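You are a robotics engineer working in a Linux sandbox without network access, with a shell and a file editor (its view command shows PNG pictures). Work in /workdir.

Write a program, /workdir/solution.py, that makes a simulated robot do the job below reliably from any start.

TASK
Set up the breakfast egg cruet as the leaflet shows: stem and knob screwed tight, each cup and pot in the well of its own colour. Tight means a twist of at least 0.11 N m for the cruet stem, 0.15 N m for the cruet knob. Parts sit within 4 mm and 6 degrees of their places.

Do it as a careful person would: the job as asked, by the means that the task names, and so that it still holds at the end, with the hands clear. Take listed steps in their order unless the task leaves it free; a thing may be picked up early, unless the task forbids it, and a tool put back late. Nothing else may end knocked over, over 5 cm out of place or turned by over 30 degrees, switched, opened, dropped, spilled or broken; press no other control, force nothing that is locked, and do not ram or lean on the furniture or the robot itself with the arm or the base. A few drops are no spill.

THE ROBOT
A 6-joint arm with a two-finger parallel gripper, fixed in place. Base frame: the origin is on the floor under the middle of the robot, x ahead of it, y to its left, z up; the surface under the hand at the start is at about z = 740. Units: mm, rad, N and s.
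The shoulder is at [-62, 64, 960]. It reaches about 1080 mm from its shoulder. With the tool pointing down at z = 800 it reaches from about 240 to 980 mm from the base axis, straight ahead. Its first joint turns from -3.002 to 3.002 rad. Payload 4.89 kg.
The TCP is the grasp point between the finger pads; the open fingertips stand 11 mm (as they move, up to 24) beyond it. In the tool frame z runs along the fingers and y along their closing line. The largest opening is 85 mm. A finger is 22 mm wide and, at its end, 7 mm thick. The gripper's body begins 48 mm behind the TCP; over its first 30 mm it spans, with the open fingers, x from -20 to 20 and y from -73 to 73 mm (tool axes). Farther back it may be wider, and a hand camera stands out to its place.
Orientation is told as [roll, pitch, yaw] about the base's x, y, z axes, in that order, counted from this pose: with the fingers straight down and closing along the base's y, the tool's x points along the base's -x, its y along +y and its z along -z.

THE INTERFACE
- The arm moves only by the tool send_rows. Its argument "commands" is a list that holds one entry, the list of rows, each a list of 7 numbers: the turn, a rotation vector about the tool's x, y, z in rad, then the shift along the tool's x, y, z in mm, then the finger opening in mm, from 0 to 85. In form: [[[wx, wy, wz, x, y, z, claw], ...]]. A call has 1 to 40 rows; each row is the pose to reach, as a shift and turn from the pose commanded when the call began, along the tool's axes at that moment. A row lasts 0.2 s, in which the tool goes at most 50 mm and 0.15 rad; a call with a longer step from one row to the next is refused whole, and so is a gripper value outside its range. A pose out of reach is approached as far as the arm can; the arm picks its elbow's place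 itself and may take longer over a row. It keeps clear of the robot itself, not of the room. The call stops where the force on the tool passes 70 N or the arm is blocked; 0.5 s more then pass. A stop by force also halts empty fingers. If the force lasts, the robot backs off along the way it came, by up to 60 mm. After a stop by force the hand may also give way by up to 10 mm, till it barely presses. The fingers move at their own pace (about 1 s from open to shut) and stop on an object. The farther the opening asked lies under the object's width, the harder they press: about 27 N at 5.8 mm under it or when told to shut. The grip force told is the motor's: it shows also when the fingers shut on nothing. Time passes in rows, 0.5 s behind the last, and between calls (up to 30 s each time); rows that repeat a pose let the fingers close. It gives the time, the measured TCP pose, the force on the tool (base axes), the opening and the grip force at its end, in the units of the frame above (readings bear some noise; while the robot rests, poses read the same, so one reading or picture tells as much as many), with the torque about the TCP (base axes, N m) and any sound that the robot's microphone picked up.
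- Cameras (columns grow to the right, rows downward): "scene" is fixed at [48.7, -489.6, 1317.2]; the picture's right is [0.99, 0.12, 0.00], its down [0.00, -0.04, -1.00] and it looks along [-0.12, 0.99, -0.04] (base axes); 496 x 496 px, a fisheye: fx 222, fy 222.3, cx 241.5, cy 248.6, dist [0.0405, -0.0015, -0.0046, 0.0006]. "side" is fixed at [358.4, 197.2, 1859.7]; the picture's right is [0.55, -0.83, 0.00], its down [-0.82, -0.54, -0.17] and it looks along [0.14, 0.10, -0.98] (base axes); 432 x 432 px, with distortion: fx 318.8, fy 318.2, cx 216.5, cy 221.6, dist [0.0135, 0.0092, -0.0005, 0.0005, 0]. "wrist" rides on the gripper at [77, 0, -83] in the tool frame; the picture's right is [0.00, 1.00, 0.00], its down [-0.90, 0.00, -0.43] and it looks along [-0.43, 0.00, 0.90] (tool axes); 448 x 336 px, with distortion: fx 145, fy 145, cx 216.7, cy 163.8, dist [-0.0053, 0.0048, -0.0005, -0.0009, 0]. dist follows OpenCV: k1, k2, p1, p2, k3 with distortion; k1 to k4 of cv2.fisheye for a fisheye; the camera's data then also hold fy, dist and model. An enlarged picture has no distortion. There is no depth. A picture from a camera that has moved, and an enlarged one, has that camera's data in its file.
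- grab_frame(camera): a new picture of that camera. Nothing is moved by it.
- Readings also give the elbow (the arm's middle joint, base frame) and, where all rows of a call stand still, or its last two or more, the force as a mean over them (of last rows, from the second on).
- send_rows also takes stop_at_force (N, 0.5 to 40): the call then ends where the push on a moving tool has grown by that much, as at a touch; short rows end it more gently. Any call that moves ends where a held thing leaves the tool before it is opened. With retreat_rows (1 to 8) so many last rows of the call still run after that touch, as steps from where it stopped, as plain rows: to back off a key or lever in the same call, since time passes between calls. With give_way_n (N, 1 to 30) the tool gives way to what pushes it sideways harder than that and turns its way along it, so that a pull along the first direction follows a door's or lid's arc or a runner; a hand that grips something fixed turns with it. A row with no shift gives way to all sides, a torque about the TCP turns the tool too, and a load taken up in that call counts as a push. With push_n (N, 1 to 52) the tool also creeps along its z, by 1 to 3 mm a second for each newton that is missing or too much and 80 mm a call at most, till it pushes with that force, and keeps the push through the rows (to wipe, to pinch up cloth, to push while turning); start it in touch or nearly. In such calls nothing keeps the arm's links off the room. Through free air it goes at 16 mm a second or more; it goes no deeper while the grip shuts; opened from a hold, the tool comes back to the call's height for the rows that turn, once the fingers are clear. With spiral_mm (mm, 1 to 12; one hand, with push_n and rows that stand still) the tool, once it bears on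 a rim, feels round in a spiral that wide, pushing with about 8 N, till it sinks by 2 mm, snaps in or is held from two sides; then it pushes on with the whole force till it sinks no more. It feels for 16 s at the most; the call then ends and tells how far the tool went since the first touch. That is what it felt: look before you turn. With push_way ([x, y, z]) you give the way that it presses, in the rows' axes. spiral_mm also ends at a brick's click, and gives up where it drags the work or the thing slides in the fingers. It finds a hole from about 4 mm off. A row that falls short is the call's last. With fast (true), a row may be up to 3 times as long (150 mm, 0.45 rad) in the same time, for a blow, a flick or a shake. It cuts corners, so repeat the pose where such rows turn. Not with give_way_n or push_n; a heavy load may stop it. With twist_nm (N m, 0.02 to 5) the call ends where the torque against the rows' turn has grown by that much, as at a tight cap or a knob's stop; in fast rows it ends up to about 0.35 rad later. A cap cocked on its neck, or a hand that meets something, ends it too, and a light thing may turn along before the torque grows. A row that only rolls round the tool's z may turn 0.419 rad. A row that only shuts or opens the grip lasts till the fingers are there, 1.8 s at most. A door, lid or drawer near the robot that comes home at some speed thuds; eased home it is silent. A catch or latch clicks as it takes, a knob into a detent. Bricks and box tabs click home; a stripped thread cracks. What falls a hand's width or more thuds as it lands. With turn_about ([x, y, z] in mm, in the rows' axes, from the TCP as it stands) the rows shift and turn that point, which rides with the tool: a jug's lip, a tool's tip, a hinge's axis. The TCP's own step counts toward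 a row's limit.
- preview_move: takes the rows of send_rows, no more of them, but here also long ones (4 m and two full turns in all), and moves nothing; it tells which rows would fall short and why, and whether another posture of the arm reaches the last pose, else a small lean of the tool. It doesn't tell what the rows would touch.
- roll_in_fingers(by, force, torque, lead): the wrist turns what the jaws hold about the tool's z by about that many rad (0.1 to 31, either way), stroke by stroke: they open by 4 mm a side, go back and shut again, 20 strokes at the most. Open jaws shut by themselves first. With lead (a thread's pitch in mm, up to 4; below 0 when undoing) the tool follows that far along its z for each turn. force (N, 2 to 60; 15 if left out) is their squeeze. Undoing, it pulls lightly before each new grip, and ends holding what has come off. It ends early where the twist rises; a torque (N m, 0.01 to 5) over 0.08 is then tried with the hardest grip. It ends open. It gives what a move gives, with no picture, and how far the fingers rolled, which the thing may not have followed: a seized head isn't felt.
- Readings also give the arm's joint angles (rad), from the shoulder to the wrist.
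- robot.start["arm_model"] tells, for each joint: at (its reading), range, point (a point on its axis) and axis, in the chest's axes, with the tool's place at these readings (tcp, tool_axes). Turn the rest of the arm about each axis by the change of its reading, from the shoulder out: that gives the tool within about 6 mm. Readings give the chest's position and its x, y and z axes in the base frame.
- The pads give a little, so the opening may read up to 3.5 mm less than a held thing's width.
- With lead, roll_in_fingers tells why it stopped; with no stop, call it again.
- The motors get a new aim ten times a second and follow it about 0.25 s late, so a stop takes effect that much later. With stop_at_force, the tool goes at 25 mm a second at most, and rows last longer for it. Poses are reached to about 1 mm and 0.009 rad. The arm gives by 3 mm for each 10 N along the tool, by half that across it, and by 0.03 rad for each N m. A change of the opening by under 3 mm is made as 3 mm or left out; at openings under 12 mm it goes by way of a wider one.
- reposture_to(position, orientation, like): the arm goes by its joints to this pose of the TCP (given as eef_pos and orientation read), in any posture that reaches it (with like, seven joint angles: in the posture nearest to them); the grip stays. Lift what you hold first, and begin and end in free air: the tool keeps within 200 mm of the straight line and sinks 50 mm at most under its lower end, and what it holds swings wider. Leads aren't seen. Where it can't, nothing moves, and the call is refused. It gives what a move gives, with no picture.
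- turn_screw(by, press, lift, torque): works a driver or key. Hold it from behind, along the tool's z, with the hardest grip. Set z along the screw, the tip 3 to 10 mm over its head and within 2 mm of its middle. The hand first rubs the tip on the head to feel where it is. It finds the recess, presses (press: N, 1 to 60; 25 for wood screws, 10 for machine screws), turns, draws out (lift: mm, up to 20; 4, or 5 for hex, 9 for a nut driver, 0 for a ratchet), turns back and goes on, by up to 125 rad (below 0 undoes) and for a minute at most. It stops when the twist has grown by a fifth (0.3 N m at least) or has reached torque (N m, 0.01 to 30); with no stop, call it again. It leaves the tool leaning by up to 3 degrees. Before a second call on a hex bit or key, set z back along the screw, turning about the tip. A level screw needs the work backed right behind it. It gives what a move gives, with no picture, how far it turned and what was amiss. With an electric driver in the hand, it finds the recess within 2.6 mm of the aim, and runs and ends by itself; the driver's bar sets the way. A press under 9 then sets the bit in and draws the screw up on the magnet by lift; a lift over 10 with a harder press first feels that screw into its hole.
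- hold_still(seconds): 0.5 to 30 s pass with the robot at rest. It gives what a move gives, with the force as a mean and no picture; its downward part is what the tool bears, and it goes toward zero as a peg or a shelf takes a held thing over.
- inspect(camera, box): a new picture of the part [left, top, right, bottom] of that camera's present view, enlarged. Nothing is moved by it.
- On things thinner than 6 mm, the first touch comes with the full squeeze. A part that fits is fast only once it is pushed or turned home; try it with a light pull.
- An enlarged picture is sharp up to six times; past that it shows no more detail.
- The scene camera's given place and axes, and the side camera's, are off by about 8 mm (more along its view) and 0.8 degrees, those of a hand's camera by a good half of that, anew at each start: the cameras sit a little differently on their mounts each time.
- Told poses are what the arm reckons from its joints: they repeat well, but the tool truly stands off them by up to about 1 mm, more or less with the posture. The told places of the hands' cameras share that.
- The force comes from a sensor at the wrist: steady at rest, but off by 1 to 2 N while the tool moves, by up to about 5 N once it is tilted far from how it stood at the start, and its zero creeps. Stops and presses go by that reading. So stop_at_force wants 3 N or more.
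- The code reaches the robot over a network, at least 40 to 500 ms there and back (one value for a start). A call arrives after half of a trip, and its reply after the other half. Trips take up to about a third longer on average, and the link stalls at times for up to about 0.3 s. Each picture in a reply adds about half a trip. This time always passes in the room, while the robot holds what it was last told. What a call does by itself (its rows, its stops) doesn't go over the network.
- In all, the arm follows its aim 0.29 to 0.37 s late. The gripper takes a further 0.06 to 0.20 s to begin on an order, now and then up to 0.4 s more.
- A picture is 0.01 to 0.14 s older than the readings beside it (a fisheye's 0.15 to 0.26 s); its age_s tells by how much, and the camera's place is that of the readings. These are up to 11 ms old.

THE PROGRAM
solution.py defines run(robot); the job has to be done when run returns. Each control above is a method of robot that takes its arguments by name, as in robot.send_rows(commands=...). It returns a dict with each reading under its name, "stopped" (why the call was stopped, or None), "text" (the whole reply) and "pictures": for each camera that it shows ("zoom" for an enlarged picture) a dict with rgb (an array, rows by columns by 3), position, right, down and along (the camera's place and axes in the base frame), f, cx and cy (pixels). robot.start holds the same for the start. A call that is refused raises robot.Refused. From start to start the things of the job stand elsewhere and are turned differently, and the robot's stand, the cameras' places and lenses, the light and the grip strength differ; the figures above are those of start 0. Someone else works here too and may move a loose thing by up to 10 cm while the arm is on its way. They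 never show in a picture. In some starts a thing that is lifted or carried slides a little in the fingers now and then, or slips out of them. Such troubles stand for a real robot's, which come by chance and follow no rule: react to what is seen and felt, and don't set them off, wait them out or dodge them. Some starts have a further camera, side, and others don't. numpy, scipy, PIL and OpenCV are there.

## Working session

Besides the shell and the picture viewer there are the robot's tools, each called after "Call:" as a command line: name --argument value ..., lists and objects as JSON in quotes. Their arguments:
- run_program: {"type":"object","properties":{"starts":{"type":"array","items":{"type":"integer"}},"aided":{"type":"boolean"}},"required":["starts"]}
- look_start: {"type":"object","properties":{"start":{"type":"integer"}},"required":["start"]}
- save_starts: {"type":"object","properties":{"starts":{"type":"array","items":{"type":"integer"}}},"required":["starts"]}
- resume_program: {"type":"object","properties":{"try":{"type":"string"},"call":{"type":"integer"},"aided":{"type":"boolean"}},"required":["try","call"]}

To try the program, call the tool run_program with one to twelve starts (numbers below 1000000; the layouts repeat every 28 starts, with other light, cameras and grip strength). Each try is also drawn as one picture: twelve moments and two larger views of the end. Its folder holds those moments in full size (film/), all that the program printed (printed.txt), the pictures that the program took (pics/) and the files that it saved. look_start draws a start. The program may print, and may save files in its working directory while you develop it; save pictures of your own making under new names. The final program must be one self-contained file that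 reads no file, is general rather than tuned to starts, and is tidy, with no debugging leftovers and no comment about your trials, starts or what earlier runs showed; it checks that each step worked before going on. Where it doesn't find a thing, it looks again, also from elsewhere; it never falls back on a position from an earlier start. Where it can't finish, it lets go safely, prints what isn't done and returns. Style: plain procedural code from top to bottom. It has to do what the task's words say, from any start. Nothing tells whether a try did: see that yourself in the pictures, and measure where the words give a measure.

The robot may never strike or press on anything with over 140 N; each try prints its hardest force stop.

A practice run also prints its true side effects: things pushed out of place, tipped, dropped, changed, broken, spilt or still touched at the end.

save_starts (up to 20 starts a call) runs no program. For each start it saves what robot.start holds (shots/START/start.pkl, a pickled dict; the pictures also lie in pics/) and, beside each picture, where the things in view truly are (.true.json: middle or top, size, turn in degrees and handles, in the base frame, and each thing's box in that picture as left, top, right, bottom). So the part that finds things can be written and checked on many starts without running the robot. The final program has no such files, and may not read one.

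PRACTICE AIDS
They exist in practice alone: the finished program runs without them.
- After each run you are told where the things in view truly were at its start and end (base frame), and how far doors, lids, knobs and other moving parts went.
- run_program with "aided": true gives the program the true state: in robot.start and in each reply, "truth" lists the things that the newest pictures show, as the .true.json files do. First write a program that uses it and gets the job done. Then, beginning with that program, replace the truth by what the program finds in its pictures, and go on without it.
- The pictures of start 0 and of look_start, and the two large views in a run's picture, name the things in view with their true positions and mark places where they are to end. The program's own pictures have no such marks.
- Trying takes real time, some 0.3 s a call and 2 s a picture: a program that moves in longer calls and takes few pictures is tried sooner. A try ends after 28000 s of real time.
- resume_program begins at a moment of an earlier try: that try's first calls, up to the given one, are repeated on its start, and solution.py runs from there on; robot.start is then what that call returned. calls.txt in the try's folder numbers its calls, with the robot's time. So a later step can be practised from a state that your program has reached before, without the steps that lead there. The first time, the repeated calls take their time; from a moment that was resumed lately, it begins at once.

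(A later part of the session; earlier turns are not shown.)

```bash
cd /workdir; cat src/e_task.py
```

```text
# ---------------------------------------------------------------- where parts belong

def assign_seats(job):
    """Gives each part the thing that it rests on, and its place on that."""
    stem, ring = job.parts[:2]
    cups = [part for part in job.parts if part.kind == "cup"]
    for part in job.parts:
        if part.kind == "stem":
            part.support, part.seat = job.base, (0, 0, DECK)
        elif part.kind in ("ring", "knob"):
            part.support, part.seat = stem, (0, 0, 90 if part is ring else 110)
        elif part.kind in ("cup", "pot"):
            part.support, part.seat = job.base, (*job.wells[part.colour], WELL_FLOOR)
        elif part.kind == "egg":
            part.support, part.seat = cups.pop(), (0, 0, 26.5)
        else:
            part.support, part.seat = ring, None


def assign_holes(job):
    """Shares out the ring's holes so that the hand can bring each spoon to its own."""
    spoons, seats = [part for part in job.parts if part.kind == "spoon"], [(*hole, -62) for hole in RING_HOLES]
    merit = np.zeros((4, 4))
    for (i, spoon), (k, seat) in product(enumerate(spoons), enumerate(seats)):
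        spoon.seat = seat
        merit[i, k] = max(-99, rate_grips(job, spoon)[1].max())
    for spoon, k in zip(spoons, max(permutations(range(4)), key=lambda order: merit[range(4), order].sum())):
        spoon.seat = seats[k]


def site_of(part):
    """The part as it is to stand in the end; a spoon's hollow side faces outward."""
    twist = bearing(np.array(part.seat)) + np.pi / 2 if part.kind == "spoon" else 0.0
    return thing_at(part.kind, on(part.support, *part.seat), turn((bearing(part.support.axes[:, 0]) + twist) * UP))


def free_site(job, part):
    """An empty spot among the things, where the hand can take the part from straight above."""
    hull = cv2.convexHull(np.float32([thing.place[:2] for thing in job.things] + job.footprints))
    places = table_places(job.base.place, 300, 15)
    places = places[[cv2.pointPolygonTest(hull, tuple(place[:2]), False) > 0 for place in places]]
    places = places[np.abs(span(places, SHOULDER) - 640) < 200]
    for margin in range(110, 20, -10):
        spots = vacant(places, others(job, part), margin)
        if len(spots):
            return thing_at(part.kind, spots[span(spots, job.pose[:3]).argmin()])
    raise Stuck("there is no free spot on the table")


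def others(job, thing):
    return [other for other in job.things if other is not thing]


def title(part):
    return f"{part.colour} {part.kind}" if part.kind in ("cup", "pot") else part.kind


# ---------------------------------------------------------------- planning grips

def round_yaws(site, first, step):
    """Yaws all round from the first, wound so that the wrist can take them at the site."""
    middle = bearing(site.place - SHOULDER) - np.arcsin(134 / span(site.place, SHOULDER))
    return middle + wrap(first + np.arange(0, YAWS, step) * 2 * np.pi / YAWS - middle)


def grips_at(site):
    """The poses, by lean and yaw, that hold a part which stands at the site."""
    height, width = GRIPS[site.kind]
    yaw, lean = np.meshgrid(round_yaws(site, bearing(site.axes[:, 1]), 1), LEANS)
    poses = np.dstack([np.zeros(yaw.shape + (3,)), yaw, lean])
    pad = np.dstack([np.clip(20 * lean, -7, 7), 0 * lean, 0 * lean + fingertip(width) - 5])
    return shifted(poses, on(site, 0, 0, height) - (tool_axes(poses) @ pad[..., None])[..., 0])


def merits(job, poses, opening, spare, lift):
    """How good the poses are to come to and to rise from: mostly the room (mm) round the hand."""
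    flat = poses.reshape(-1, 5)
    stops = [flat, backed(flat, 35), backed(flat, 75), shifted(flat, lift * UP)]
    possible = np.all([posture(stop).possible for stop in stops], axis=0)
    room = np.min([clearance(job, stop[possible], opening, spare) for stop in stops], axis=0)
    merit = np.full(len(flat), -np.inf)
    merit[possible] = np.minimum(room, 9) + 5 * np.minimum(room - 2, 0)
    return (merit - 7 * np.abs(flat[:, 4]) - 0.2 * np.abs(posture(flat).wound)).reshape(poses.shape[:-1])


def rate_grips(job, part):
    """The poses to take the part in, and how good each is for taking it and for putting it into its seat."""
    width, grips = GRIPS[part.kind][1], grips_at(part)
    merit = merits(job, grips, width + 18, [part], 85 if part.kind == "spoon" else 25)
    if part.kind == "spoon":
        merit[:, np.arange(YAWS) % (YAWS // 2) > 0] = -np.inf
    if part.kind in TWISTS:
        merit[1:] -= 4
    else:
        step = YAW_STEPS.get(part.kind, 1)
        spare = [part] + [part.support] * (part.kind == "egg")
        later = merits(job, grips_at(site_of(part)), width + 10, spare, SEATS[part.kind][0] + 12)
        merit += np.tile(later.reshape(len(LEANS), -1, step).max(1), YAWS // step)
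    return grips.reshape(-1, 5), merit.ravel()


def best_pose(job, poses, merit, stay):
    """The pose of most merit; once the hand is there, small gains are not worth a turn."""
    merit = merit - stay * np.minimum(1.5, 20 * np.abs(poses[:, 3:] - job.pose[3:]).sum(1))
    note("best", merit.max(), poses[merit.argmax()])
    if merit.max() < -25:
        raise Stuck("the hand has no room there")
    return poses[merit.argmax()]


def upright_lean(job):
    """The hand's lean at which the held part stands upright."""
    return np.arctan2(-job.hold.axes[0, 2], -job.hold.axes[2, 2])


def carrying_poses(job, place, yaws, lean):
    """The poses, one for each yaw, that have the held part's foot at the place."""
    poses = np.c_[np.zeros((len(yaws), 3)), yaws, np.full(len(yaws), lean)]
    return shifted(poses, place - tool_axes(poses) @ job.hold.place)


def plan_seating(job, site, seating, stay):
    """The best pose that has the held part upright at the site."""
    part, lean = job.held, upright_lean(job)
    twist = bearing(tool_axes(np.r_[0, 0, 0, 0, lean]) @ job.hold.axes[:, 0])
    if seating and part.kind in YAW_STEPS:
        yaws = round_yaws(site, bearing(site.axes[:, 0]) - twist, YAW_STEPS[part.kind])
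    else:
        yaws = round_yaws(site, job.pose[3], 1)
    poses = carrying_poses(job, site.place, yaws, lean)
    merit = merits(job, poses, GRIPS[part.kind][1] + 10, [part.support] * (part.kind == "egg"), SEATS[part.kind][0] + 12)
    if seating and part.kind in TWISTS:
        merit -= 2 * posture(poses).wound
    return best_pose(job, poses, merit, stay)


# ---------------------------------------------------------------- looking closely

def portrait(job, part, margin):
    """An enlarged picture of a part."""
    radii, heights = np.array(PROFILES[part.kind]).T
    return close_up(job, [part.place, on(part, 0, 0, 116 if part.kind == "spoon" else heights.max())], radii.max() + margin)


def fit_holes(job, view, ring, turns):
    """The ring, turned and shifted so that its four holes and its rim lie on the edges."""
    holes = search([view], "holes", ring.place[None], [spin @ ring.axes for spin in turns], 1.5)
    return refine([view], holes, [1, 1, 0.3, 0, 0, 0.04], others(job, ring), reach=2.0)


def confirm(job, part):
    """Looks at a standing part and takes over its exact place; False if it is not there."""
    view = portrait(job, part, 14)
    found = search([view], part.kind, grid(part.place, 4 if part.kind == "spoon" else 9, 1), [part.axes], 1.5)
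    found = refine([view], found, [2, 2, 0.3, 0, 0, 0], others(job, part))
    found.tint = colour_of([view], found) if part.kind in SKINS else None
    note("confirm", title(part), found, found.place - part.place, found.tint, view=view, thing=found)
    if found.score < (0.25 if part.kind == "spoon" else 0.4):
        return False
    if part.kind == "ring":
        found.axes = fit_holes(job, view, Record(**{**vars(part), "place": found.place}), yaws(-0.78, 0.8, 0.03)).axes
    part.place, part.axes = found.place, found.axes
    rivals = [other for other in job.parts if other.kind == part.kind and not other.done]
    if part.kind in ("cup", "pot"):
        owner = max(rivals, key=lambda other: likeness(found, other) + 0.01 * (other is part))
        if owner is not part:
            part.place, owner.place = owner.place, part.place
    return True


def check_hold(job):
    """Measures how the held part lies in the fingers."""
    part = job.held
    view = portrait(job, part, 8)
    frame = tool_axes(np.r_[0, 0, 0, job.pose[3], 0])
    loose = [3, 2 if part.kind == "spoon" else 0.3, 3, 0.02 * (part.kind == "spoon"), 0.04, 0]
    found = refine([view], part, loose, frame=frame)
    tight = refine([view], part, [1.5, 0.3, 0.3, 0, 0.003, 0], frame=frame)
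    note("hold", title(part), found.score, (found.place - part.place) @ frame, Rotation.from_matrix(frame.T @ found.axes @ part.axes.T @ frame).as_rotvec(True), "tight", tight.score, (tight.place - part.place) @ frame, view=view, thing=found)
    if part.kind != "spoon" and tight.score > found.score - 0.08:
        found = tight
    take_hold(job, part, found)


def take_hold(job, part, seen):
    job.held, part.place, part.axes = part, seen.place, seen.axes
    job.hold = Record(place=(seen.place - job.pose[:3]) @ job.axes, axes=job.axes.T @ seen.axes)


def move_along(job, thing, seen):
    """Takes over a thing's newly seen place, for it and for all that stands on it."""
    spin = seen.axes @ thing.axes.T
    for part in job.parts:
        if part.done and part.support is thing:
            move_along(job, part, thing_at(part.kind, seen.place + spin @ (part.place - thing.place), spin @ part.axes))
    thing.place, thing.axes = seen.place, seen.axes


def check_support(job, part):
    """Measures where the held part's seat is now; False if it is not where it was."""
    support = part.support
    if support is job.base:
        view = look(job, (40, 0, 400, 270))
        found = refine([view], support, [1.5, 1.5, 0, 0, 0, 0.01], job.things)
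    elif support.kind == "ring":
        view = portrait(job, support, 4)
        found = fit_holes(job, view, support, yaws(-0.06, 0.07, 0.02))
    else:
        view = portrait(job, support, 8)
        found = refine([view], support, [1.5, 1.5, 0.2, 0, 0, 0], others(job, support))
    note("support", title(support), found, found.place - support.place, view=view, thing=found)
    if found.score < 0.3:
        return False
    move_along(job, support, found)
    return True


def viewpoints(job, place, count):
    """Pictures of a place on the table from several sides."""
    views, azimuth = [], bearing(place - SHOULDER)
    for side in np.linspace(-1.1, 1.1, count):
        poses = np.array([within_reach(np.r_[(place + 30 * heading(azimuth + side))[:2], height, azimuth + side, 0], inward)
                          for height, inward in ((980, 0), (1030, 40), (1080, 80), (1150, 150))])
        travel(job, poses[np.argmax(np.minimum(clearance(job, poses, job.opening, loaded=True), 40))])
        views.append(close_up(job, [place], 130))
    return views


def relocate(job, part):
    """Finds a part that is not where it was: close by first, then anywhere on the table."""
    set_opening(job, 85)
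    if part.score and not identify(job, viewpoints(job, part.place, 3), [part], table_places(part.place, 150, 2.5)):
        return
    for twist in (0.0, 0.2):
        views = overview(job, twist)
        for board in job.things:
            if board.kind in ("leaflet", "rack"):
                mask(views, board)
        if not identify(job, views, [part], table_places(job.base.place, 750, 3)):
            return
    raise Stuck(f"the {title(part)} was not found")


# ---------------------------------------------------------------- picking and placing

def near(job, pose, shift, angle):
    return np.linalg.norm(job.pose[:3] - pose[:3]) < shift and np.abs(job.pose[3:] - pose[3:]).max() < angle


def holding(job):
    """Whether the part is still in the fingers."""
    if job.held and abs(job.gap - GRIPS[job.held.kind][1]) > 7:
        note("LOST", title(job.held), job.gap, job.pose, job.stopped)
        job.held = None
    return job.held is not None


def withdraw(job):
    follow(job, [*line(job.pose, backed(job.pose, 75)), backed(job.pose, 75), backed(job.pose, 75)])


def pick(job, part):
    """Takes the part and lifts it clear; False if it has to be tried again."""
    if all(thing is not part for thing in job.things):
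        relocate(job, part)
    job.opening = GRIPS[part.kind][1] + 18.0
    grip = best_pose(job, *rate_grips(job, part), False)
    for _ in range(4):
        travel(job, backed(grip, 75))
        if not confirm(job, part):
            if part.kind == "spoon":
                raise Stuck("a spoon was not found")
            relocate(job, part)
            return False
        grip = best_pose(job, *rate_grips(job, part), True)
        if near(job, backed(grip, 75), 15, 0.2):
            break
    else:
        return False
    follow(job, [*line(job.pose, backed(grip, 45)), backed(grip, 45)])
    settle(job, backed(grip, 45))
    if feel(job, grip, 5.0):
        note("touched on the way", title(part), job.pose - grip, job.stopped)
        withdraw(job)
        return False
    settle(job, grip)
    set_opening(job, 0)
    take_hold(job, part, thing_at(part.kind, part.place - job.axes[:, 1] * ((part.place - job.pose[:3]) @ job.axes[:, 1]), part.axes))
    note("closed", title(part), job.gap, job.pose - grip, job.force)
    if not holding(job):
        set_opening(job, min(85, max(job.gap, GRIPS[part.kind][1]) + 18))
        withdraw(job)
        return False
    lifted = shifted(job.pose, (85 if part.kind == "spoon" else 25) * UP)
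    follow(job, line(job.pose, lifted, 12.0))
    return holding(job)


def lower(job, pose, entry, rest):
    """Lowers the held part along its axis until it touches; returns how high over the pose that is."""
    axis = unit(job.held.axes[:, 2]) if job.held.kind == "spoon" else UP
    marks = [(entry - 3, 1.3), (rest + 3, 4.0), (rest - 8, 1.3)] if entry > rest + 10 else [(rest - 8, 1.3)]
    for height, step in marks:
        if feel(job, shifted(pose, entry * UP + (height - entry) * axis), step):
            return job.pose[2] - pose[2]
    return -np.inf


def bring(job, part, spot=None):
    """Carries the held part into its seat, or to a spot on the table; True once it rests there."""
    entry, rest = (0, 0) if spot else SEATS[part.kind]
    pose, misses = plan_seating(job, spot or site_of(part), not spot, False), 0
    for _ in range(9):
        above = shifted(pose, (entry + (4 if misses else 12)) * UP)
        travel(job, above)
        if not holding(job):
            return False
        check_hold(job)
        if not spot and not check_support(job, part):
            raise Stuck("the seat was not found")
        if not spot and part.kind in TWISTS and abs(upright_lean(job)) > 0.03:
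            return False
        pose = plan_seating(job, spot or site_of(part), not spot, True)
        if not near(job, shifted(pose, (job.pose[2] - pose[2]) * UP), 6, 0.06):
            continue
        if misses > 1:
            pose = shifted(pose, 1.5 * heading(2.4 * misses))
        settle(job, shifted(pose, (entry + 4) * UP))
        note("over", title(part), job.pose - shifted(pose, (entry + 4) * UP))
        height = lower(job, pose, entry, rest)
        note("lowered", title(part), height, job.pose - pose, job.force, job.gap)
        if not holding(job):
            return False
        if height < rest + (6 if spot or part.kind == "egg" else 3.5):
            return True
        misses += 1
        follow(job, line(job.pose, shifted(job.pose, (pose[2] + entry + 4 - job.pose[2]) * UP), 10.0))
    return False


def let_go(job):
    set_opening(job, GRIPS[job.held.kind][1] + 10)
    job.held = None
    withdraw(job)


def set_aside(job):
    """Stands the held part on a free spot of the table."""
    if bring(job, job.held, free_site(job, job.held)):
        let_go(job)


# ---------------------------------------------------------------- screwing

def start_thread(job):
    """Gives the held part most of a turn under a light push; True if its thread then holds against a light pull."""
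    angles = np.linspace(0, 2.9 - posture(job.pose).wound, 45)
    poses = carrying_poses(job, job.held.place, job.pose[3] - angles, job.pose[4])
    follow(job, shifted(poses, -(0.8 + angles[:, None] / (2 * np.pi)) * UP))
    note("turned", job.force, job.pose, job.stopped)
    start = job.pose
    read(job, job.robot.hold_still(seconds=0.5))
    before = job.force[2]
    caught = feel(job, shifted(start, 5 * UP), 0.8, 4.0)
    note("pulled", caught, before, job.force, job.pose - start)
    settle(job, start)
    return caught


def tighten(job, part):
    """Turns the part with the full grip until it resists with its twist; False if it did not within a stroke."""
    if posture(job.pose).wound > 1.2:
        follow(job, line(job.pose, job.pose + [0, 0, 0, 2, 0]))
    set_opening(job, 0)
    start = job.pose
    rows = [[0.0, 0.0, 0.03 * k, 0.0, 0.0, 0.0, 0.0] for k in range(1, 41)]
    reply = job.robot.send_rows(commands=[rows], twist_nm=TWISTS[part.kind])
    read(job, reply)
    note("tighten", title(part), job.pose - start, reply["ft_torque"], job.force, job.gap, job.stopped)
    tight = bool(job.stopped) and abs(job.gap - GRIPS[part.kind][1]) < 4
    set_opening(job, GRIPS[part.kind][1] + 10)
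    return tight


def screw(job, part):
    """Screws the held part, which rests on its stud, home and tight; False if its thread does not catch."""
    if not start_thread(job):
        return False
    job.held = None
    for _ in range(4):
        read(job, job.robot.roll_in_fingers(by=31, force=15, torque=0.06, lead=1.0))
        note("rolled", title(part), job.pose, job.force, job.stopped)
        if job.stopped:
            break
    job.opening = GRIPS[part.kind][1] + 10.0
    firm = 0
    for _ in range(8):
        firm = firm + 1 if tighten(job, part) else 0
        if firm == 2:
            withdraw(job)
            return True
    raise Stuck(f"the {part.kind} does not get tight")


# ---------------------------------------------------------------- the job

def seated(job, part):
    """Looks whether the part stands in its seat, and takes over where it is."""
    site = site_of(part)
    view = portrait(job, site, 12)
    found = refine([view], site, [1.5, 1.5, 1.5, 0.03, 0.03, 0], others(job, part))
    note("seated", title(part), found, found.place - site.place, np.degrees(np.arccos(found.axes[2, 2])), view=view, thing=found)
    found = refine([view], site, [1.5, 1.5, 0.2, 0, 0, 0], others(job, part))
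    part.place, part.axes = found.place, found.axes
    if part.kind == "ring":
        part.axes = fit_holes(job, view, part, yaws(-0.78, 0.8, 0.03)).axes
        note("ring yaw", np.degrees(wrap(bearing(part.axes[:, 0]) - bearing(job.base.axes[:, 0]), np.pi / 2)))
    return True


def install(job, part):
    """Puts one part into its seat, trying again from wherever it ends up."""
    for _ in range(6):
        if not job.held and not pick(job, part):
            continue
        if (part.kind in TWISTS and abs(upright_lean(job)) > 0.03) or not bring(job, part):
            if job.held:
                set_aside(job)
            continue
        if part.kind not in TWISTS:
            let_go(job)
        elif not screw(job, part):
            follow(job, line(job.pose, shifted(job.pose, 20 * UP), 10.0))
            continue
        part.done = seated(job, part)
        if part.done:
            return
    raise Stuck(f"the {title(part)} does not get into its place")


def run(robot):
    parts = [Record(**vars(thing_at(kind, SHOULDER)), colour=colour) for kind, colour in PARTS + [("spoon", "steel")] * 4]
    job = Record(robot=robot, parts=parts, things=[], wells={}, held=None, opening=85.0, correction=np.zeros(6))
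    read(job, robot.start)
    job.lens = lens_of(job, robot.start["pictures"]["wrist"])
    survey(job)
    note("things", *job.things)
    job.footprints = [thing.place[:2] for thing in job.things]
    assign_seats(job)
    for part in parts:
        if part.support is job.base or part.support.done:
            if part.seat is None:
                assign_holes(job)
            try:
                install(job, part)
            except Stuck as trouble:
                print(trouble)
                note("STUCK", trouble)
                if job.held:
                    set_aside(job)
    travel(job, within_reach(np.r_[job.pose[:2], 1100, job.pose[3], 0], 150))
    missing = [title(part) for part in parts if not part.done]
    print("Not done: " + ", ".join(missing) if missing else "The cruet is set up.")
```

```bash
cd /workdir; cat devtail.py build.py edit.py lg.sh vw.py dv.py; ls runs; ls runs/014_start0 runs/014_start22
```

```text
# ================================================================ development wrapper
import pickle as _pickle, time as _time, traceback as _tb, os as _os
np.set_printoptions(suppress=True, linewidth=250, precision=2)
_S = Record(calls=0, t=0.0, truth={}, log=None, k=0, job=None, t0=_time.time())


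def _fmt(a):
    if isinstance(a, Record) and hasattr(a, "kind"):
        return "<%s %s yaw %.1f s %.2f>" % (a.kind, np.round(a.place, 1), np.degrees(bearing(a.axes[:, 0])), a.score)
    if isinstance(a, (float, np.floating)):
        return "%.2f" % a
    return str(a)[:160]


def _true_near(thing):
    word = {"holes": "ring"}.get(thing.kind, thing.kind)
    T = [t for t in _S.now if t["name"].endswith(word)]
    if not T or word not in PROFILES and word != "base":
        return ""
    half = {"base": 15, "spoon": 58, "cup": 23, "ring": 10, "egg": 27.7}.get(word) or max(h for r, h in PROFILES[word]) / 2
    mid = on(thing, 0, 0, half)
    t = min(T, key=lambda t: np.linalg.norm(mid - t["centre"]))
    return "| true-seen %s tilt %s yaw %s" % (np.round(t["centre"] - mid, 1), t.get("tilt"), t.get("yaw"))


def note(*args, view=None, thing=None):
    extra = ""
    if view is not None:
        _S.k += 1
        v = dict(vars(view)); v["rgb"] = cv2.imencode(".png", view.rgb)[1]; v["free"] = cv2.imencode(".png", view.free)[1]
        job = _S.job
        _pickle.dump((_S.k, args[:2], v, {k: getattr(thing, k) for k in ("kind", "place", "axes", "score")},
                      [{k: getattr(t, k) for k in ("kind", "place", "axes")} for t in job.things], job.pose, job.gap, _S.now), _S.views)
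        _S.views.flush()
        extra = "#%d %s" % (_S.k, _true_near(thing))
    print("c%d t%.0f" % (_S.calls, _S.t), *map(_fmt, args), extra, file=_S.log, flush=True)


class _Proxy:
    def __init__(self, robot):
        self._robot, self.start, self.Refused = robot, robot.start, robot.Refused

    def __getattr__(self, name):
        def call(**kw):
            reply = getattr(self._robot, name)(**kw)
            _S.calls += 1
            _S.t = reply.get("time_s", _S.t)
            _S.now = reply.get("truth") or []
            if isinstance(_S.now, dict):
                _S.now = _S.now.get("things", [])
            text = reply.get("text", "")
            odd = [l for l in text.split("\n") if any(w in l for w in ("sound", "heard", "out of reach", "left the", "slip", "thud", "crack", "blocked"))]
            if odd:
                note("!!", name, *odd)
            print(_S.calls, name, {k: (v if k != "commands" else (len(v[0]), np.round(v[0][-1], 2).tolist())) for k, v in kw.items()},
                  "->", text.replace("\n", " | ")[:900], file=_S.full, flush=True)
            if _S.now:
                print(_S.calls, [(t["name"], t["centre"], t.get("tilt"), t.get("yaw")) for t in _S.now], file=_S.truths, flush=True)
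            return reply
        return call


_run, _read = run, read


def read(job, reply):
    _S.job = job
    _read(job, reply)


def run(robot):
    _S.log, _S.full, _S.truths, _S.views, _S.now = open("log.txt", "w"), open("full.txt", "w"), open("truths.txt", "w"), open("views.pkl", "wb"), []
    try:
        _run(_Proxy(robot))
    except Exception:
        print(_tb.format_exc(), file=_S.log, flush=True)
        print(_tb.format_exc()[-300:])
    note("end; real seconds", _time.time() - _S.t0, "cpu", _time.process_time())
import glob,sys,re
src=''.join(open(f).read() for f in sorted(glob.glob('/workdir/src/*.py')))
if sys.argv[1:2]==['final']:
    src=''.join(l for l in src.splitlines(True) if not l.lstrip().startswith('note('))
else:
    src+=open('/workdir/devtail.py').read()
    for f in sys.argv[1:]: src+=open(f).read()
compile(src,'solution.py','exec')
open('/workdir/solution.py','w').write(src)
print(len(src.splitlines()),'lines')
def sub(f,*pairs):
    f='/workdir/src/'+{'a':'a_head','b':'b_vision','c':'c_arm','d':'d_scene','e':'e_task'}[f]+'.py'
    s=open(f).read()
    for a,b in pairs:
        assert s.count(a)==1,(a,s.count(a))
        s=s.replace(a,b)
    open(f,'w').write(s)
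def redo(f,name,text):
    """replaces a whole function"""
    import re
    f='/workdir/src/'+{'a':'a_head','b':'b_vision','c':'c_arm','d':'d_scene','e':'e_task'}[f]+'.py'
    s=open(f).read()
    m=re.search(r'^def '+name+r'\(.*?(?=^\S|\Z)',s,re.S|re.M); assert m,name
    tail=m.group(0)[len(m.group(0).rstrip('\n')):]
    s=s[:m.start()]+(text.strip('\n')+tail if text else '')+s[m.end():]
    open(f,'w').write(s)
#!/bin/bash
grep -v " best \| things " runs/$1/log.txt | sed 's/  */ /g; s/\[ /[/g; s/ \]/]/g; s/; the commanded pose.*//' | cut -c1-200
from dv import *
def load(run):
    out={}
    with open(f'/workdir/runs/{run}/views.pkl','rb') as f:
        while True:
            try: k,args,v,t,things,pose,gap,tr=pickle.load(f)
            except Exception: break
            v=Record(**v); v.rgb=cv2.imdecode(v.rgb,-1); v.free=cv2.imdecode(v.free,-1)
            out[k]=Record(k=k,what=args[0],name=args[1],view=v,thing=Record(**t),things=[Record(**x) for x in things],pose=pose,gap=gap,truth=tr)
    return out
if __name__=='__main__':
    ims=[]
    for a in sys.argv[1:]:
        run,ks=a.split(':'); L=load(run)
        for k in ks.split(','):
            r=L[int(k)]; im=draw(r.view,[r.thing],1,flip=True); cv2.putText(im,'%s #%s %s'%(run[4:],k,r.what),(4,14),0,.5,(0,255,255),1); ims.append(im)
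    sheet(ims,'v/a.png',min(4,len(ims)),.85 if len(ims)>3 else 1)
import glob,pickle,json,time,sys
src=''.join(open(f).read() for f in sorted(glob.glob('/workdir/src/*.py')))
def note(*a,**k): pass
exec(compile(src,'solution_src','exec'))
from truth import truth
from sheet import sheet
np.set_printoptions(suppress=True,linewidth=200,precision=2)
def draw(view,things,scale=2,col=(0,255,0),im=None,others=(),flip=False):
    if im is None: im=cv2.resize(view.rgb[...,::-1],None,fx=scale,fy=scale,interpolation=cv2.INTER_CUBIC)
    for t in things:
        for u in (project(view,visible_outline(view,t,others)[0])+.5)*scale-.5:
            if abs(u).max()<5000: cv2.circle(im,tuple((u*16).astype(int).tolist()),10,col,-1,cv2.LINE_AA,4)
    return im[::-1,::-1].copy() if flip else im
def shots(run): return {n:p for n,p,*_ in pickle.load(open(f'/workdir/runs/{run}/shots.pkl','rb'))}
def views(run,c=np.zeros(6),gap=85):
    return {n:make_view(Record(pose=np.array(pos),axes=Rotation.from_euler('xyz',ori).as_matrix()@np.diag([-1.,1,-1]),gap=gap,correction=c),p) for n,p,pos,ori in pickle.load(open(f'/workdir/runs/{run}/shots.pkl','rb')) if n!='grip'}
def ortho(v,thing,z,half,px=3):
    x,y=np.meshgrid(np.arange(-half[0],half[0],1/px),np.arange(half[1],-half[1],-1/px))
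    P=thing.place+np.dstack([x,y,0*x+z])@thing.axes.T
    return sample(v.rgb,project(v,P))[...,::-1].copy()
def survey_run(s): return sorted(glob.glob(f'/workdir/runs/01[012]_start{s}'))[-1].split('/')[-1]
003_start0
004_start0
005_start0
006_start0
007_start0
007_start10
007_start14
007_start15
007_start5
007_start8
008_start0
009_start0
010_start0
010_start1
010_start10
010_start11
010_start2
010_start3
010_start4
010_start5
010_start6
010_start7
010_start8
010_start9
011_start12
011_start13
011_start14
011_start15
011_start16
011_start17
011_start18
011_start19
011_start20
011_start21
011_start22
011_start23
012_start24
012_start25
012_start26
012_start27
013_start0
014_start0
014_start22
runs/014_start0:
calls.txt
film
film.png
full.txt
log.txt
pics
printed.txt
solution.py
truths.txt
views.pkl

runs/014_start22:
calls.txt
film
film.png
full.txt
log.txt
pics
printed.txt
solution.py
truths.txt
views.pkl
```

```bash
cd /workdir; ./lg.sh 014_start0 | cut -c1-260 | head -170
```

```text
c23 t46 base <base [450.2 326.8 740.] yaw 126.5 s 0.92> 0.15 [-2.29 -1.36 -0.46 -0.02 0. 0.01] 
c44 t76 board <leaflet [682.5 506.9 740.] yaw 42.5 s 0.94> 
c44 t76 board <rack [402.7 648.7 740.] yaw 112.3 s 0.79> 
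c44 t76 board <tray [710.3 165.7 740.] yaw 44.9 s 0.97> 
c47 t114 confirm stem <stem [611.5 61.9 740.] yaw 0.0 s 0.65> [0.56 0.18 -0.04] [-0.03 -0.14 0.16] #1 
c54 t126 closed stem 21.60 [-0.11 0. -0.38 0. 0.] [0.1 -0.4 1.1] 
c58 t136 hold stem 0.79 [0.55 0.22 0.08] [-0. 0.34 0.] tight 0.79 [0.56 0.22 0.02] #2 
c59 t136 support base <base [450.1 326.9 740.] yaw 126.5 s 0.95> [-0.08 0.11 0.] #3 | true-seen [-0.1 0.1 0.] tilt 0 yaw -53.0
c61 t139 over stem [0.73 -0.11 0.44 -0. -0.] 
c62 t143 lowered stem 4.04 [-0.07 0.09 4.04 0. 0.] [0. -0.4 1.1] 21.60 
c65 t154 turned [-1.1 2.8 5.8] [449.6 326.9 848.8 -2.47 0.] None 
c67 t158 pulled True 5.70 [-0.4 -0.3 -0.1] [-0.4 -1.2 0. 0. 0.] 
c70 t221 rolled stem [449.6 327.2 847.7 -2.12 0.01] [0.1 -0.5 0.1] None 
c71 t254 rolled stem [449.6 327.1 847.3 0.55 -0.01] [0.2 -0.3 0.] the twist at the wrist rose to the torque asked for 
c73 t258 tighten stem [0.1 0. 0. -0.11 -0.] [0.19, 0.06, -0.22] [0.1 -1.1 0.5] 21.20 stopped in row 5: the torque grew by the amount asked
c76 t262 tighten stem [0. 0. 0. -0.03 0.] [0.06, -0.02, -0.21] [-0.2 -0.4 0.2] 21.20 stopped in row 3: the torque grew by the amount asked
c79 t265 seated stem <stem [451. 327.8 757.2] yaw 126.5 s 0.53> [0.91 0.86 -0.82] 0.66 #4 
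c82 t272 confirm ring <ring [890.6 211.6 739.5] yaw 0.0 s 0.74> [1.19 0.54 -0.5] [-0.05 0.32 -0.4] #5 | true-seen [-0.6 0.4 0.5] tilt 0 yaw 164.0
c89 t284 closed ring 23.60 [0.07 0.8 -0.27 -0. -0.] [-0.1 -0.8 1.] 
c93 t293 hold ring 0.77 [0.14 0.2 0.3] [-0. 0.25 0.] tight 0.75 [0.2 0.2 0.24] #6 | true-seen [0. -0.3 0.5] tilt 0 yaw -144.0
c94 t293 support stem <stem [450.1 328.1 758.] yaw 126.5 s 0.37> [0.55 0.99 0.01] #7 
c96 t296 over ring [0.11 0.63 -0.1 -0.01 -0.] 
c99 t302 lowered ring -0.20 [-0.19 -0.17 -0.2 -0. -0.] [0.8 -0.2 1.2] 23.60 
c102 t305 seated ring <ring [450. 327.8 847.2] yaw 126.5 s 0.72> [-0.12 -0.26 -0.78] 0.53 #8 | true-seen [-0. 0.1 0.8] tilt 0 yaw -144.0
c102 t305 ring yaw -0.15 
c104 t310 confirm knob <knob [637.7 247.2 740.] yaw 0.0 s 0.68> [0.44 0.43 -0.05] [0.25 0. -0.03] #9 
c111 t321 closed knob 25.60 [0.25 -0.12 -0.49 -0. 0.01] [1.1 -0.6 0.7] 
c115 t332 hold knob 0.49 [0.65 0.34 -0.79] [0. 0.6 -0.] tight 0.46 [0.21 0.33 -0.34] #10 
c116 t332 support stem <stem [449.5 327.7 758.] yaw 126.5 s 0.41> [-0.59 -0.34 0.01] #11 
c118 t335 over knob [-0.04 0.15 -0.17 -0. -0.01] 
c119 t337 lowered knob 10.33 [0.36 -0.05 10.33 -0. 0.] [0.5 -0.9 0.8] 25.60 
c122 t348 turned [1.1 -3.8 0.3] [449.5 327.7 911.4 -2.46 0.01] None 
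c124 t352 pulled False 0.20 [0.2 -0.9 -0.4] [-0.2 0.5 5.3 -0. -0.] 
c131 t369 hold knob 0.51 [0.58 -0.11 -0.62] [0. 0.86 -0.] tight 0.44 [0.15 -0.09 -0.27] #12 
c132 t369 support stem <stem [449.7 327.4 758.] yaw 126.5 s 0.67> [0.24 -0.32 -0.] #13 
c134 t372 over knob [-0.3 0.11 0.41 0. -0.] 
c135 t375 lowered knob 6.61 [0.2 -0.19 6.61 0. -0.] [0.2 -1.2 0.3] 25.60 
c138 t386 turned [-3.1 1.1 5.7] [449.3 327.1 908.7 -2.47 0.] None 
c140 t390 pulled True 5.90 [-0.4 -1.2 -0.2] [0.5 -0.5 0. 0. -0.] 
c143 t454 rolled knob [450.2 326.3 908.4 -2.12 -0.] [0.1 -0.5 0.4] None 
c144 t522 rolled knob [450.1 327. 908.3 -2.3 0.] [0.2 -0.7 0.2] None 
c145 t543 rolled knob [450.3 327. 908.4 0.5 0.01] [0.8 -0.8 0.4] the twist at the wrist rose to the torque asked for 
c147 t548 tighten knob [0. -0.1 0. -0.17 0.] [0.07, -0.04, -0.12] [-0.2 -0.5 0.3] 25.20 stopped in row 7: the torque grew by the amount asked
c150 t553 tighten knob [0. 0. 0. -0.06 0.] [0.09, 0.06, -0.16] [0.3 -0.8 0.2] 25.20 stopped in row 3: the torque grew by the amount asked
c153 t556 seated knob <knob [449.8 327. 867.7] yaw 126.5 s 0.69> [0.03 -0.42 -0.28] 0.24 #14 
c155 t562 confirm red cup <cup [242.5 507.8 739.2] yaw 0.0 s 0.68> [-0.22 0.75 -0.79] [-0.35 0.8 -0.18] #15 | true-seen [0.5 0.2 0.8] tilt 0 yaw 47.0
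c162 t575 closed red cup 49.60 [-0.21 0.3 0.73 0. 0.] [1. -0.6 -0.2] 
c165 t580 hold red cup 0.71 [-1.07 0.47 0.83] [0. 0.36 -0.] tight 0.67 [-0.88 0.45 0.5] #16 | true-seen [-0.4 0.1 2.1] tilt 0 yaw 2.0
c166 t580 support base <base [449.8 326.4 740.] yaw 126.4 s 0.92> [-0.3 -0.5 0.] #17 | true-seen [0.2 0.6 0.] tilt 0 yaw -54.0
c167 t582 over red cup [-0.08 0.15 0.11 -0. -0.] 
c168 t586 lowered red cup -1.19 [-0.18 0.15 -1.19 -0. -0.] [0.9 -0.3 1.5] 49.60 
c171 t589 seated red cup <cup [374.3 343.6 748.1] yaw 126.4 s 0.74> [-0.79 0.14 -1.9] 0.57 #18 | true-seen [-0.6 -0.7 1.9] tilt 0 yaw 2.0
c174 t597 confirm yellow cup <cup [287.8 794. 739.3] yaw 0.0 s 0.67> [-0.77 0.22 -0.75] [-0.29 0.12 -0.92] #19 | true-seen [0.2 -0. 0.7] tilt 0 yaw 148.0
c179 t606 closed yellow cup 49.60 [-0.15 0.17 0.19 -0. 0.] [0.6 -0.6 0.6] 
c183 t616 hold yellow cup 0.64 [-0.96 0.17 0.74] [0. 0.19 -0.] tight 0.62 [-0.72 0.15 0.44] #20 | true-seen [0.3 -0.5 1.3] tilt 0 yaw 148.0
c184 t616 support base <base [449.5 326.7 740.] yaw 126.4 s 0.93> [-0.27 0.26 0.] #21 | true-seen [0.5 0.3 0.] tilt 0 yaw -54.0
c186 t619 over yellow cup [0.17 -0.19 -0.38 -0. -0.] 
c187 t622 lowered yellow cup -1.28 [-0.73 -0.09 -1.28 0. -0.] [0.6 -0.1 0.6] 49.60 
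c190 t626 seated yellow cup <cup [443.3 250.1 748.4] yaw 126.4 s 0.76> [-0.41 -0.19 -1.65] 0.42 #22 | true-seen [-0.3 -0.3 1.6] tilt 0 yaw 148.0
c193 t634 confirm green cup <cup [293.3 597.2 739.4] yaw 0.0 s 0.62> [-0.8 0.33 -0.64] [-0.29 -0.47 -0.47] #23 | true-seen [0.7 -0.2 0.6] tilt 0 yaw 51.0
c200 t646 closed green cup 49.60 [0.23 0.36 -0.01 -0. -0.01] [0.9 -0.4 0.6] 
c204 t656 hold green cup 0.62 [-0.21 0.53 0.98] [-0. 0.34 0.] tight 0.54 [0.07 0.39 0.53] #24 | true-seen [-0.4 -0.3 1.1] tilt 0 yaw -84.0
c205 t656 support base <base [449.7 326.8 740.] yaw 126.3 s 0.88> [0.14 0.14 0.] #25 | true-seen [0.3 0.2 0.] tilt 0 yaw -54.0
c207 t659 over green cup [0.73 0.21 0.18 0. -0.] 
c208 t662 lowered green cup -1.62 [0.03 0.01 -1.62 0. -0.] [0.6 -0.7 1.] 49.60 
c211 t666 seated green cup <cup [455.1 403.1 748.3] yaw 126.3 s 0.74> [-0.53 -0.1 -1.73] 0.53 #26 | true-seen [-0.1 0.1 1.7] tilt 0 yaw -84.0
c214 t673 confirm blue cup <cup [613.5 423.6 739.3] yaw 0.0 s 0.61> [-0.22 0.34 -0.67] [-0.28 -0.32 0.48] #27 | true-seen [0.5 0.4 0.7] tilt 0 yaw -117.0
c221 t685 closed blue cup 50.00 [0.07 0.26 0.11 0. -0.] [0.9 -0.3 0.3] 
c225 t694 hold blue cup 0.64 [-0.98 0.34 1.02] [-0. 0.25 0.] tight 0.56 [-0.72 0.34 0.7] #28 | true-seen [1. -0.4 2.1] tilt 0 yaw -5.0
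c226 t694 support base <base [449.7 326.5 740.] yaw 126.3 s 0.87> [0.03 -0.34 0.] #29 | true-seen [0.3 0.5 0.] tilt 0 yaw -54.0
c228 t697 over blue cup [-0.37 0.51 -0.39 0. 0.] 
c229 t701 lowered blue cup -1.39 [0.13 -0.59 -1.39 -0. -0.] [1.2 -0.8 1.1] 50.00 
c232 t704 seated blue cup <cup [525.3 308.3 748.7] yaw 126.3 s 0.70> [0.94 -1.05 -1.32] 0.67 #30 | true-seen [0.8 0.4 1.3] tilt 0 yaw -5.0
c235 t712 confirm white pot <pot [155.9 474.1 740.1] yaw 0.0 s 0.70> [0.57 0.28 0.07] [0.1 -0.06 0.05] #31 | true-seen [0.1 -0.1 -0.1] tilt 0 yaw 99.0
c242 t724 closed white pot 31.60 [0.29 -0.2 0.23 0. 0.] [0.5 -0.3 0.8] 
c245 t729 hold white pot 0.72 [0.04 0.18 0.92] [0. 0.74 0.] tight 0.81 [0.57 0.27 0.16] #32 | true-seen [-0.7 -0.8 0.7] tilt 0 yaw 99.0
c246 t729 support base <base [449.8 326.6 740.] yaw 126.4 s 0.88> [0.15 0.12 0.] #33 | true-seen [0.2 0.4 0.] tilt 0 yaw -54.0
c248 t732 over white pot [0.17 0.15 0.31 0. -0.] 
c249 t735 lowered white pot 0.01 [0.07 -0.15 0.01 0. 0.] [0.8 -0.6 0.5] 31.60 
c252 t739 seated white pot <pot [380.6 419.9 748.7] yaw 126.4 s 0.72> [-0.49 -0.17 -1.34] 0.57 #34 | true-seen [0.2 -0.1 1.3] tilt 0 yaw 99.0
c255 t746 confirm black pot <pot [527.1 779.9 739.8] yaw 0.0 s 0.52> [-0.32 0.89 -0.17] [-0.18 -0.21 0.2] #35 | true-seen [-0.1 0.1 0.2] tilt 0 yaw -124.0
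c262 t757 closed black pot 32.00 [-0.07 0.78 0.81 -0. 0.01] [1.2 -0.8 0.] 
c266 t766 hold black pot 0.73 [-0.86 0.21 -0.2] [0. -0.83 -0.] tight 0.59 [-0.87 0.12 0.05] #36 | true-seen [0.1 -0.3 -0.3] tilt 1 yaw -169.0
c267 t766 support base <base [449.7 326.8 740.] yaw 126.3 s 0.86> [-0.13 0.15 0.] #37 | true-seen [0.3 0.2 0.] tilt 0 yaw -54.0
c269 t769 over black pot [-0.61 -0.76 -0.16 -0.01 0.01] 
c270 t773 lowered black pot 0.14 [0.09 -0.26 0.14 0. 0.] [0.3 -0.3 0.4] 32.00 
c273 t776 seated black pot <pot [517.6 233.2 749.4] yaw 126.3 s 0.75> [-0.86 -0.05 -0.59] 0.41 #38 | true-seen [0.2 -0.3 0.6] tilt 0 yaw -169.0
c275 t780 confirm egg <egg [670. 343.1 740.2] yaw 0.0 s 0.95> [-0.03 0.58 0.18] [0.14 0.21 -0.25] #39 | true-seen [1. -0.1 0.1] tilt 0 yaw -127.0
c281 t792 closed egg 41.60 [-0.21 0.42 -0.08 0. 0.01] [0.2 -0.2 1.2] 
c285 t800 hold egg 0.87 [0.46 -0.13 0.78] [0. 0.51 -0.] tight 0.86 [0.67 -0.06 0.05] #40 | true-seen [-0.2 0.6 0.] tilt 0 yaw 1.0
c286 t800 support blue cup <cup [525.6 309. 749.7] yaw 126.3 s 0.58> [-0.04 0.38 -0.07] #41 | true-seen [0.4 0. 0.3] tilt 0 yaw -5.0
c288 t803 over egg [0.33 0.35 0.35 0. 0.] 
c289 t807 lowered egg 0.25 [-0.17 0.25 0.25 -0. -0.] [0.5 -1.1 0.9] 41.60 
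c292 t810 seated egg <egg [525.3 309.5 776.9] yaw 126.3 s 0.99> [-0.29 0.55 0.7] 0.57 #42 | true-seen [-0.5 0.7 -0.6] tilt 0 yaw 2.0
c295 t819 confirm egg <egg [852.1 46.8 740.2] yaw 0.0 s 0.95> [0.39 0.73 0.2] [0.11 0.24 -0.29] #43 | true-seen [-0.1 -0.8 0.1] tilt 0 yaw 40.0
c302 t831 closed egg 41.20 [-0.08 0.73 -0.3 -0. -0.] [0. -0.4 0.5] 
c306 t840 hold egg 0.96 [-0.23 0.35 0.91] [-0. 0.3 0.] tight 0.78 [0.12 0.17 0.03] #44 | true-seen [0.2 -0.3 0.8] tilt 0 yaw -29.0
c307 t840 support green cup <cup [455.1 403.1 749.8] yaw 126.3 s 0.63> [0.3 -0.49 0.01] #45 | true-seen [-0.1 -0.1 0.2] tilt 0 yaw -84.0
c309 t843 over egg [-0.18 0.22 -0.5 0. -0.] 
c310 t847 lowered egg -0.20 [0.22 0.12 -0.2 -0. 0.] [0.4 -0.5 0.4] 41.20 
c313 t850 seated egg <egg [454.8 403.1 776.7] yaw 126.3 s 0.96> [-0.32 -0. 0.44] 0.65 #46 | true-seen [0.2 -0.4 -0.4] tilt 0 yaw -29.0
c316 t857 confirm egg <egg [574.2 123.8 740.2] yaw 0.0 s 0.93> [0.1 0.28 0.24] [0.11 0.21 -0.27] #47 | true-seen [-0.2 0.2 0.1] tilt 0 yaw -102.0
c323 t869 closed egg 41.20 [-0.11 -0.13 -0.44 0. -0.] [0.3 -0.1 0.5] 
c327 t876 hold egg 0.96 [0.25 0.12 0.66] [0. 0.55 0.] tight 0.96 [0.36 0.12 0.12] #48 | true-seen [0.5 0.2 0.1] tilt 0 yaw -35.0
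c328 t876 support yellow cup <cup [443.3 250.1 749.6] yaw 126.3 s 0.65> [0.11 0.33 -0.] #49 | true-seen [0.7 -0.1 0.4] tilt 0 yaw 148.0
c330 t879 over egg [-0.28 0.15 0.47 -0. 0.] 
c331 t882 lowered egg 0.77 [-0.38 0.05 0.77 0. 0.] [0.5 -0.7 0.8] 41.20 
c334 t885 seated egg <egg [442.1 250.4 776.9] yaw 126.3 s 0.80> [-1.13 0.31 0.84] 0.97 #50 | true-seen [0.5 -0.1 -0.6] tilt 2 yaw -35.0
c336 t892 confirm egg <egg [733.6 -15.9 740.2] yaw 0.0 s 0.93> [0.17 0.47 0.18] [0.08 0.24 -0.29] #51 | true-seen [0.4 -0.1 0.1] tilt 0 yaw 37.0
c343 t903 closed egg 41.60 [0.78 -0.44 0.52 0. -0.] [-0.4 -0.3 0.3] 
c347 t912 hold egg 0.91 [0.35 0.09 0.3] [0. 0.64 -0.] tight 0.91 [0.27 0.08 0.03] #52 | true-seen [0.3 -0.2 0.] tilt 0 yaw 59.0
c348 t912 support red cup <cup [374. 343.6 749.7] yaw 126.3 s 0.61> [0.37 -0.3 0.05] #53 | true-seen [0. -0.6 0.3] tilt 0 yaw 2.0
c350 t915 over egg [0.49 -0.61 0.15 0. -0.] 
c351 t918 lowered egg 0.15 [0.49 -0.51 0.15 0. -0.] [0.4 -0.3 1.2] 41.60 
c354 t922 seated egg <egg [374.3 343.2 776.8] yaw 126.3 s 0.90> [0.33 -0.49 0.55] 0.30 #54 | true-seen [0.8 -0. -0.5] tilt 0 yaw 59.0
c357 t943 confirm spoon <spoon [371.2 723.4 754.] yaw -67.7 s 0.41> [-0.74 -0.16 0.03] None #55 | true-seen [1.8 0.6 -0.] tilt 0 yaw -68.0
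c362 t952 closed spoon 21.60 [-0.28 0.26 -0.15 0. -0.] [0.2 -0.3 0.9] 
c366 t963 hold spoon 0.72 [0.88 0.29 0.95] [-0.02 0.87 -0.] tight 0.68 [0.07 0.27 0.02] #56 | true-seen [-1.3 -0.7 1.] tilt 0 yaw 126.0
c367 t963 support ring <holes [450. 327.5 847.1] yaw 124.0 s 0.76> [0.99 0.76 -0.47] #57 | true-seen [-0. -0.5 0.9] tilt 0 yaw -147.0
c369 t966 over spoon [-0.4 0.54 0.11 -0.01 0.] 
c372 t975 lowered spoon 0.41 [0.2 -0.06 0.41 -0. 0.] [0.8 -0.6 1.] 21.60 
c375 t978 seated spoon <spoon [477.9 346.2 786.1] yaw 124.0 s 0.51> [-0.35 -0.31 1.01] 0.57 #58 | true-seen [-0.4 -0.5 -0.1] tilt 0 yaw 123.0
c377 t984 confirm spoon <spoon [391.3 674. 754.] yaw -67.7 s 0.38> [-1.14 0.38 -0.01] None #59 | true-seen [1.7 -0. 0.] tilt 0 yaw -68.0
c384 t996 closed spoon 21.60 [0.69 -0.44 0.39 0. -0.01] [0.2 -0.3 0.4] 
c388 t1005 hold spoon 0.73 [-2.86 -0.38 2.42] [0.01 -0.38 0.] tight 0.62 [0.19 -0.32 0.05] #60 | true-seen [-0.5 0.7 2.] tilt 0 yaw -146.0
c389 t1005 support ring <holes [450.6 327. 847.1] yaw 123.9 s 0.61> [0.57 -0.47 -0.] #61 | true-seen [-0.6 -0. 0.9] tilt 0 yaw -147.0
c391 t1008 over spoon [0.01 -0. -0.21 0. 0.] 
c394 t1016 lowered spoon -1.21 [-0.19 -0.5 -1.21 0. -0.] [0.5 -0.4 0.9] 21.60 
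c397 t1020 seated spoon <spoon [431.7 354.6 784.5] yaw -146.1 s 0.56> [0.02 -0.65 -0.58] 0.30 #62 | true-seen [-0.7 0.1 1.5] tilt 0 yaw -146.0
c399 t1025 confirm spoon <spoon [411.8 623.9 754.] yaw -67.7 s 0.36> [-1.21 0.16 -0.] None #63 | true-seen [1.2 0.1 0.] tilt 0 yaw -68.0
c406 t1037 closed spoon 21.60 [0.33 -0.28 -0.31 0. -0.] [0.3 -1. 0.1] 
c409 t1045 hold spoon 0.72 [-3.15 0.75 2.34] [-0.08 -1.02 -0.] tight 0.51 [-0.41 0.45 -0.01] #64 | true-seen [0.2 0.1 2.6] tilt 1 yaw -56.0
c410 t1045 support ring <holes [450.6 327.7 847.] yaw 121.9 s 0.69> [-0. 0.63 -0.03] #65 | true-seen [-0.6 -0.7 1.] tilt 0 yaw -147.0
c411 t1047 over spoon [0.05 -0.2 0.28 0. 0.] 
c414 t1056 lowered spoon -1.12 [-0.25 0.6 -1.12 -0.01 0.] [0.5 -0.2 1.1] 21.60 
c417 t1059 seated spoon <spoon [422.5 310. 785.5] yaw -58.1 s 0.59> [0.77 0.36 0.5] 0.93 #66 | true-seen [0.3 0.3 0.5] tilt 0 yaw -59.0
c419 t1064 confirm spoon <spoon [432.3 573.9 754.] yaw -67.7 s 0.31> [-1.23 0.14 0.01] None #67 | true-seen [1.7 0.1 -0.] tilt 0 yaw -68.0
c426 t1076 closed spoon 21.60 [0.23 0.59 -0.43 0. 0.] [0.1 -0.4 0.8] 
c430 t1086 hold spoon 0.78 [-2.68 -0.17 1.67] [0.32 -0.32 -0.] tight 0.68 [-0.61 0.06 0.02] #68 | true-seen [0.9 -1.1 1.5] tilt 0 yaw 31.0
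c431 t1086 support ring <holes [449.9 327.8 847.1] yaw 121.8 s 0.67> [-0.74 0.15 0.04] #69 | true-seen [0.1 -0.8 0.9] tilt 0 yaw -147.0
c433 t1090 over spoon [0.8 0. -0.56 0. -0.] 
c436 t1098 lowered spoon -1.06 [0.4 -0.3 -1.06 -0. -0.] [0.2 -0.5 1.5] 21.60 
c439 t1101 seated spoon <spoon [467.3 298.9 784.4] yaw 31.8 s 0.55> [-0.49 -0.05 -0.67] 0.30 #70 | true-seen [0.4 -0.7 1.6] tilt 0 yaw 31.0
c440 t1105 end; real seconds 3101.04 cpu 84.16 
```

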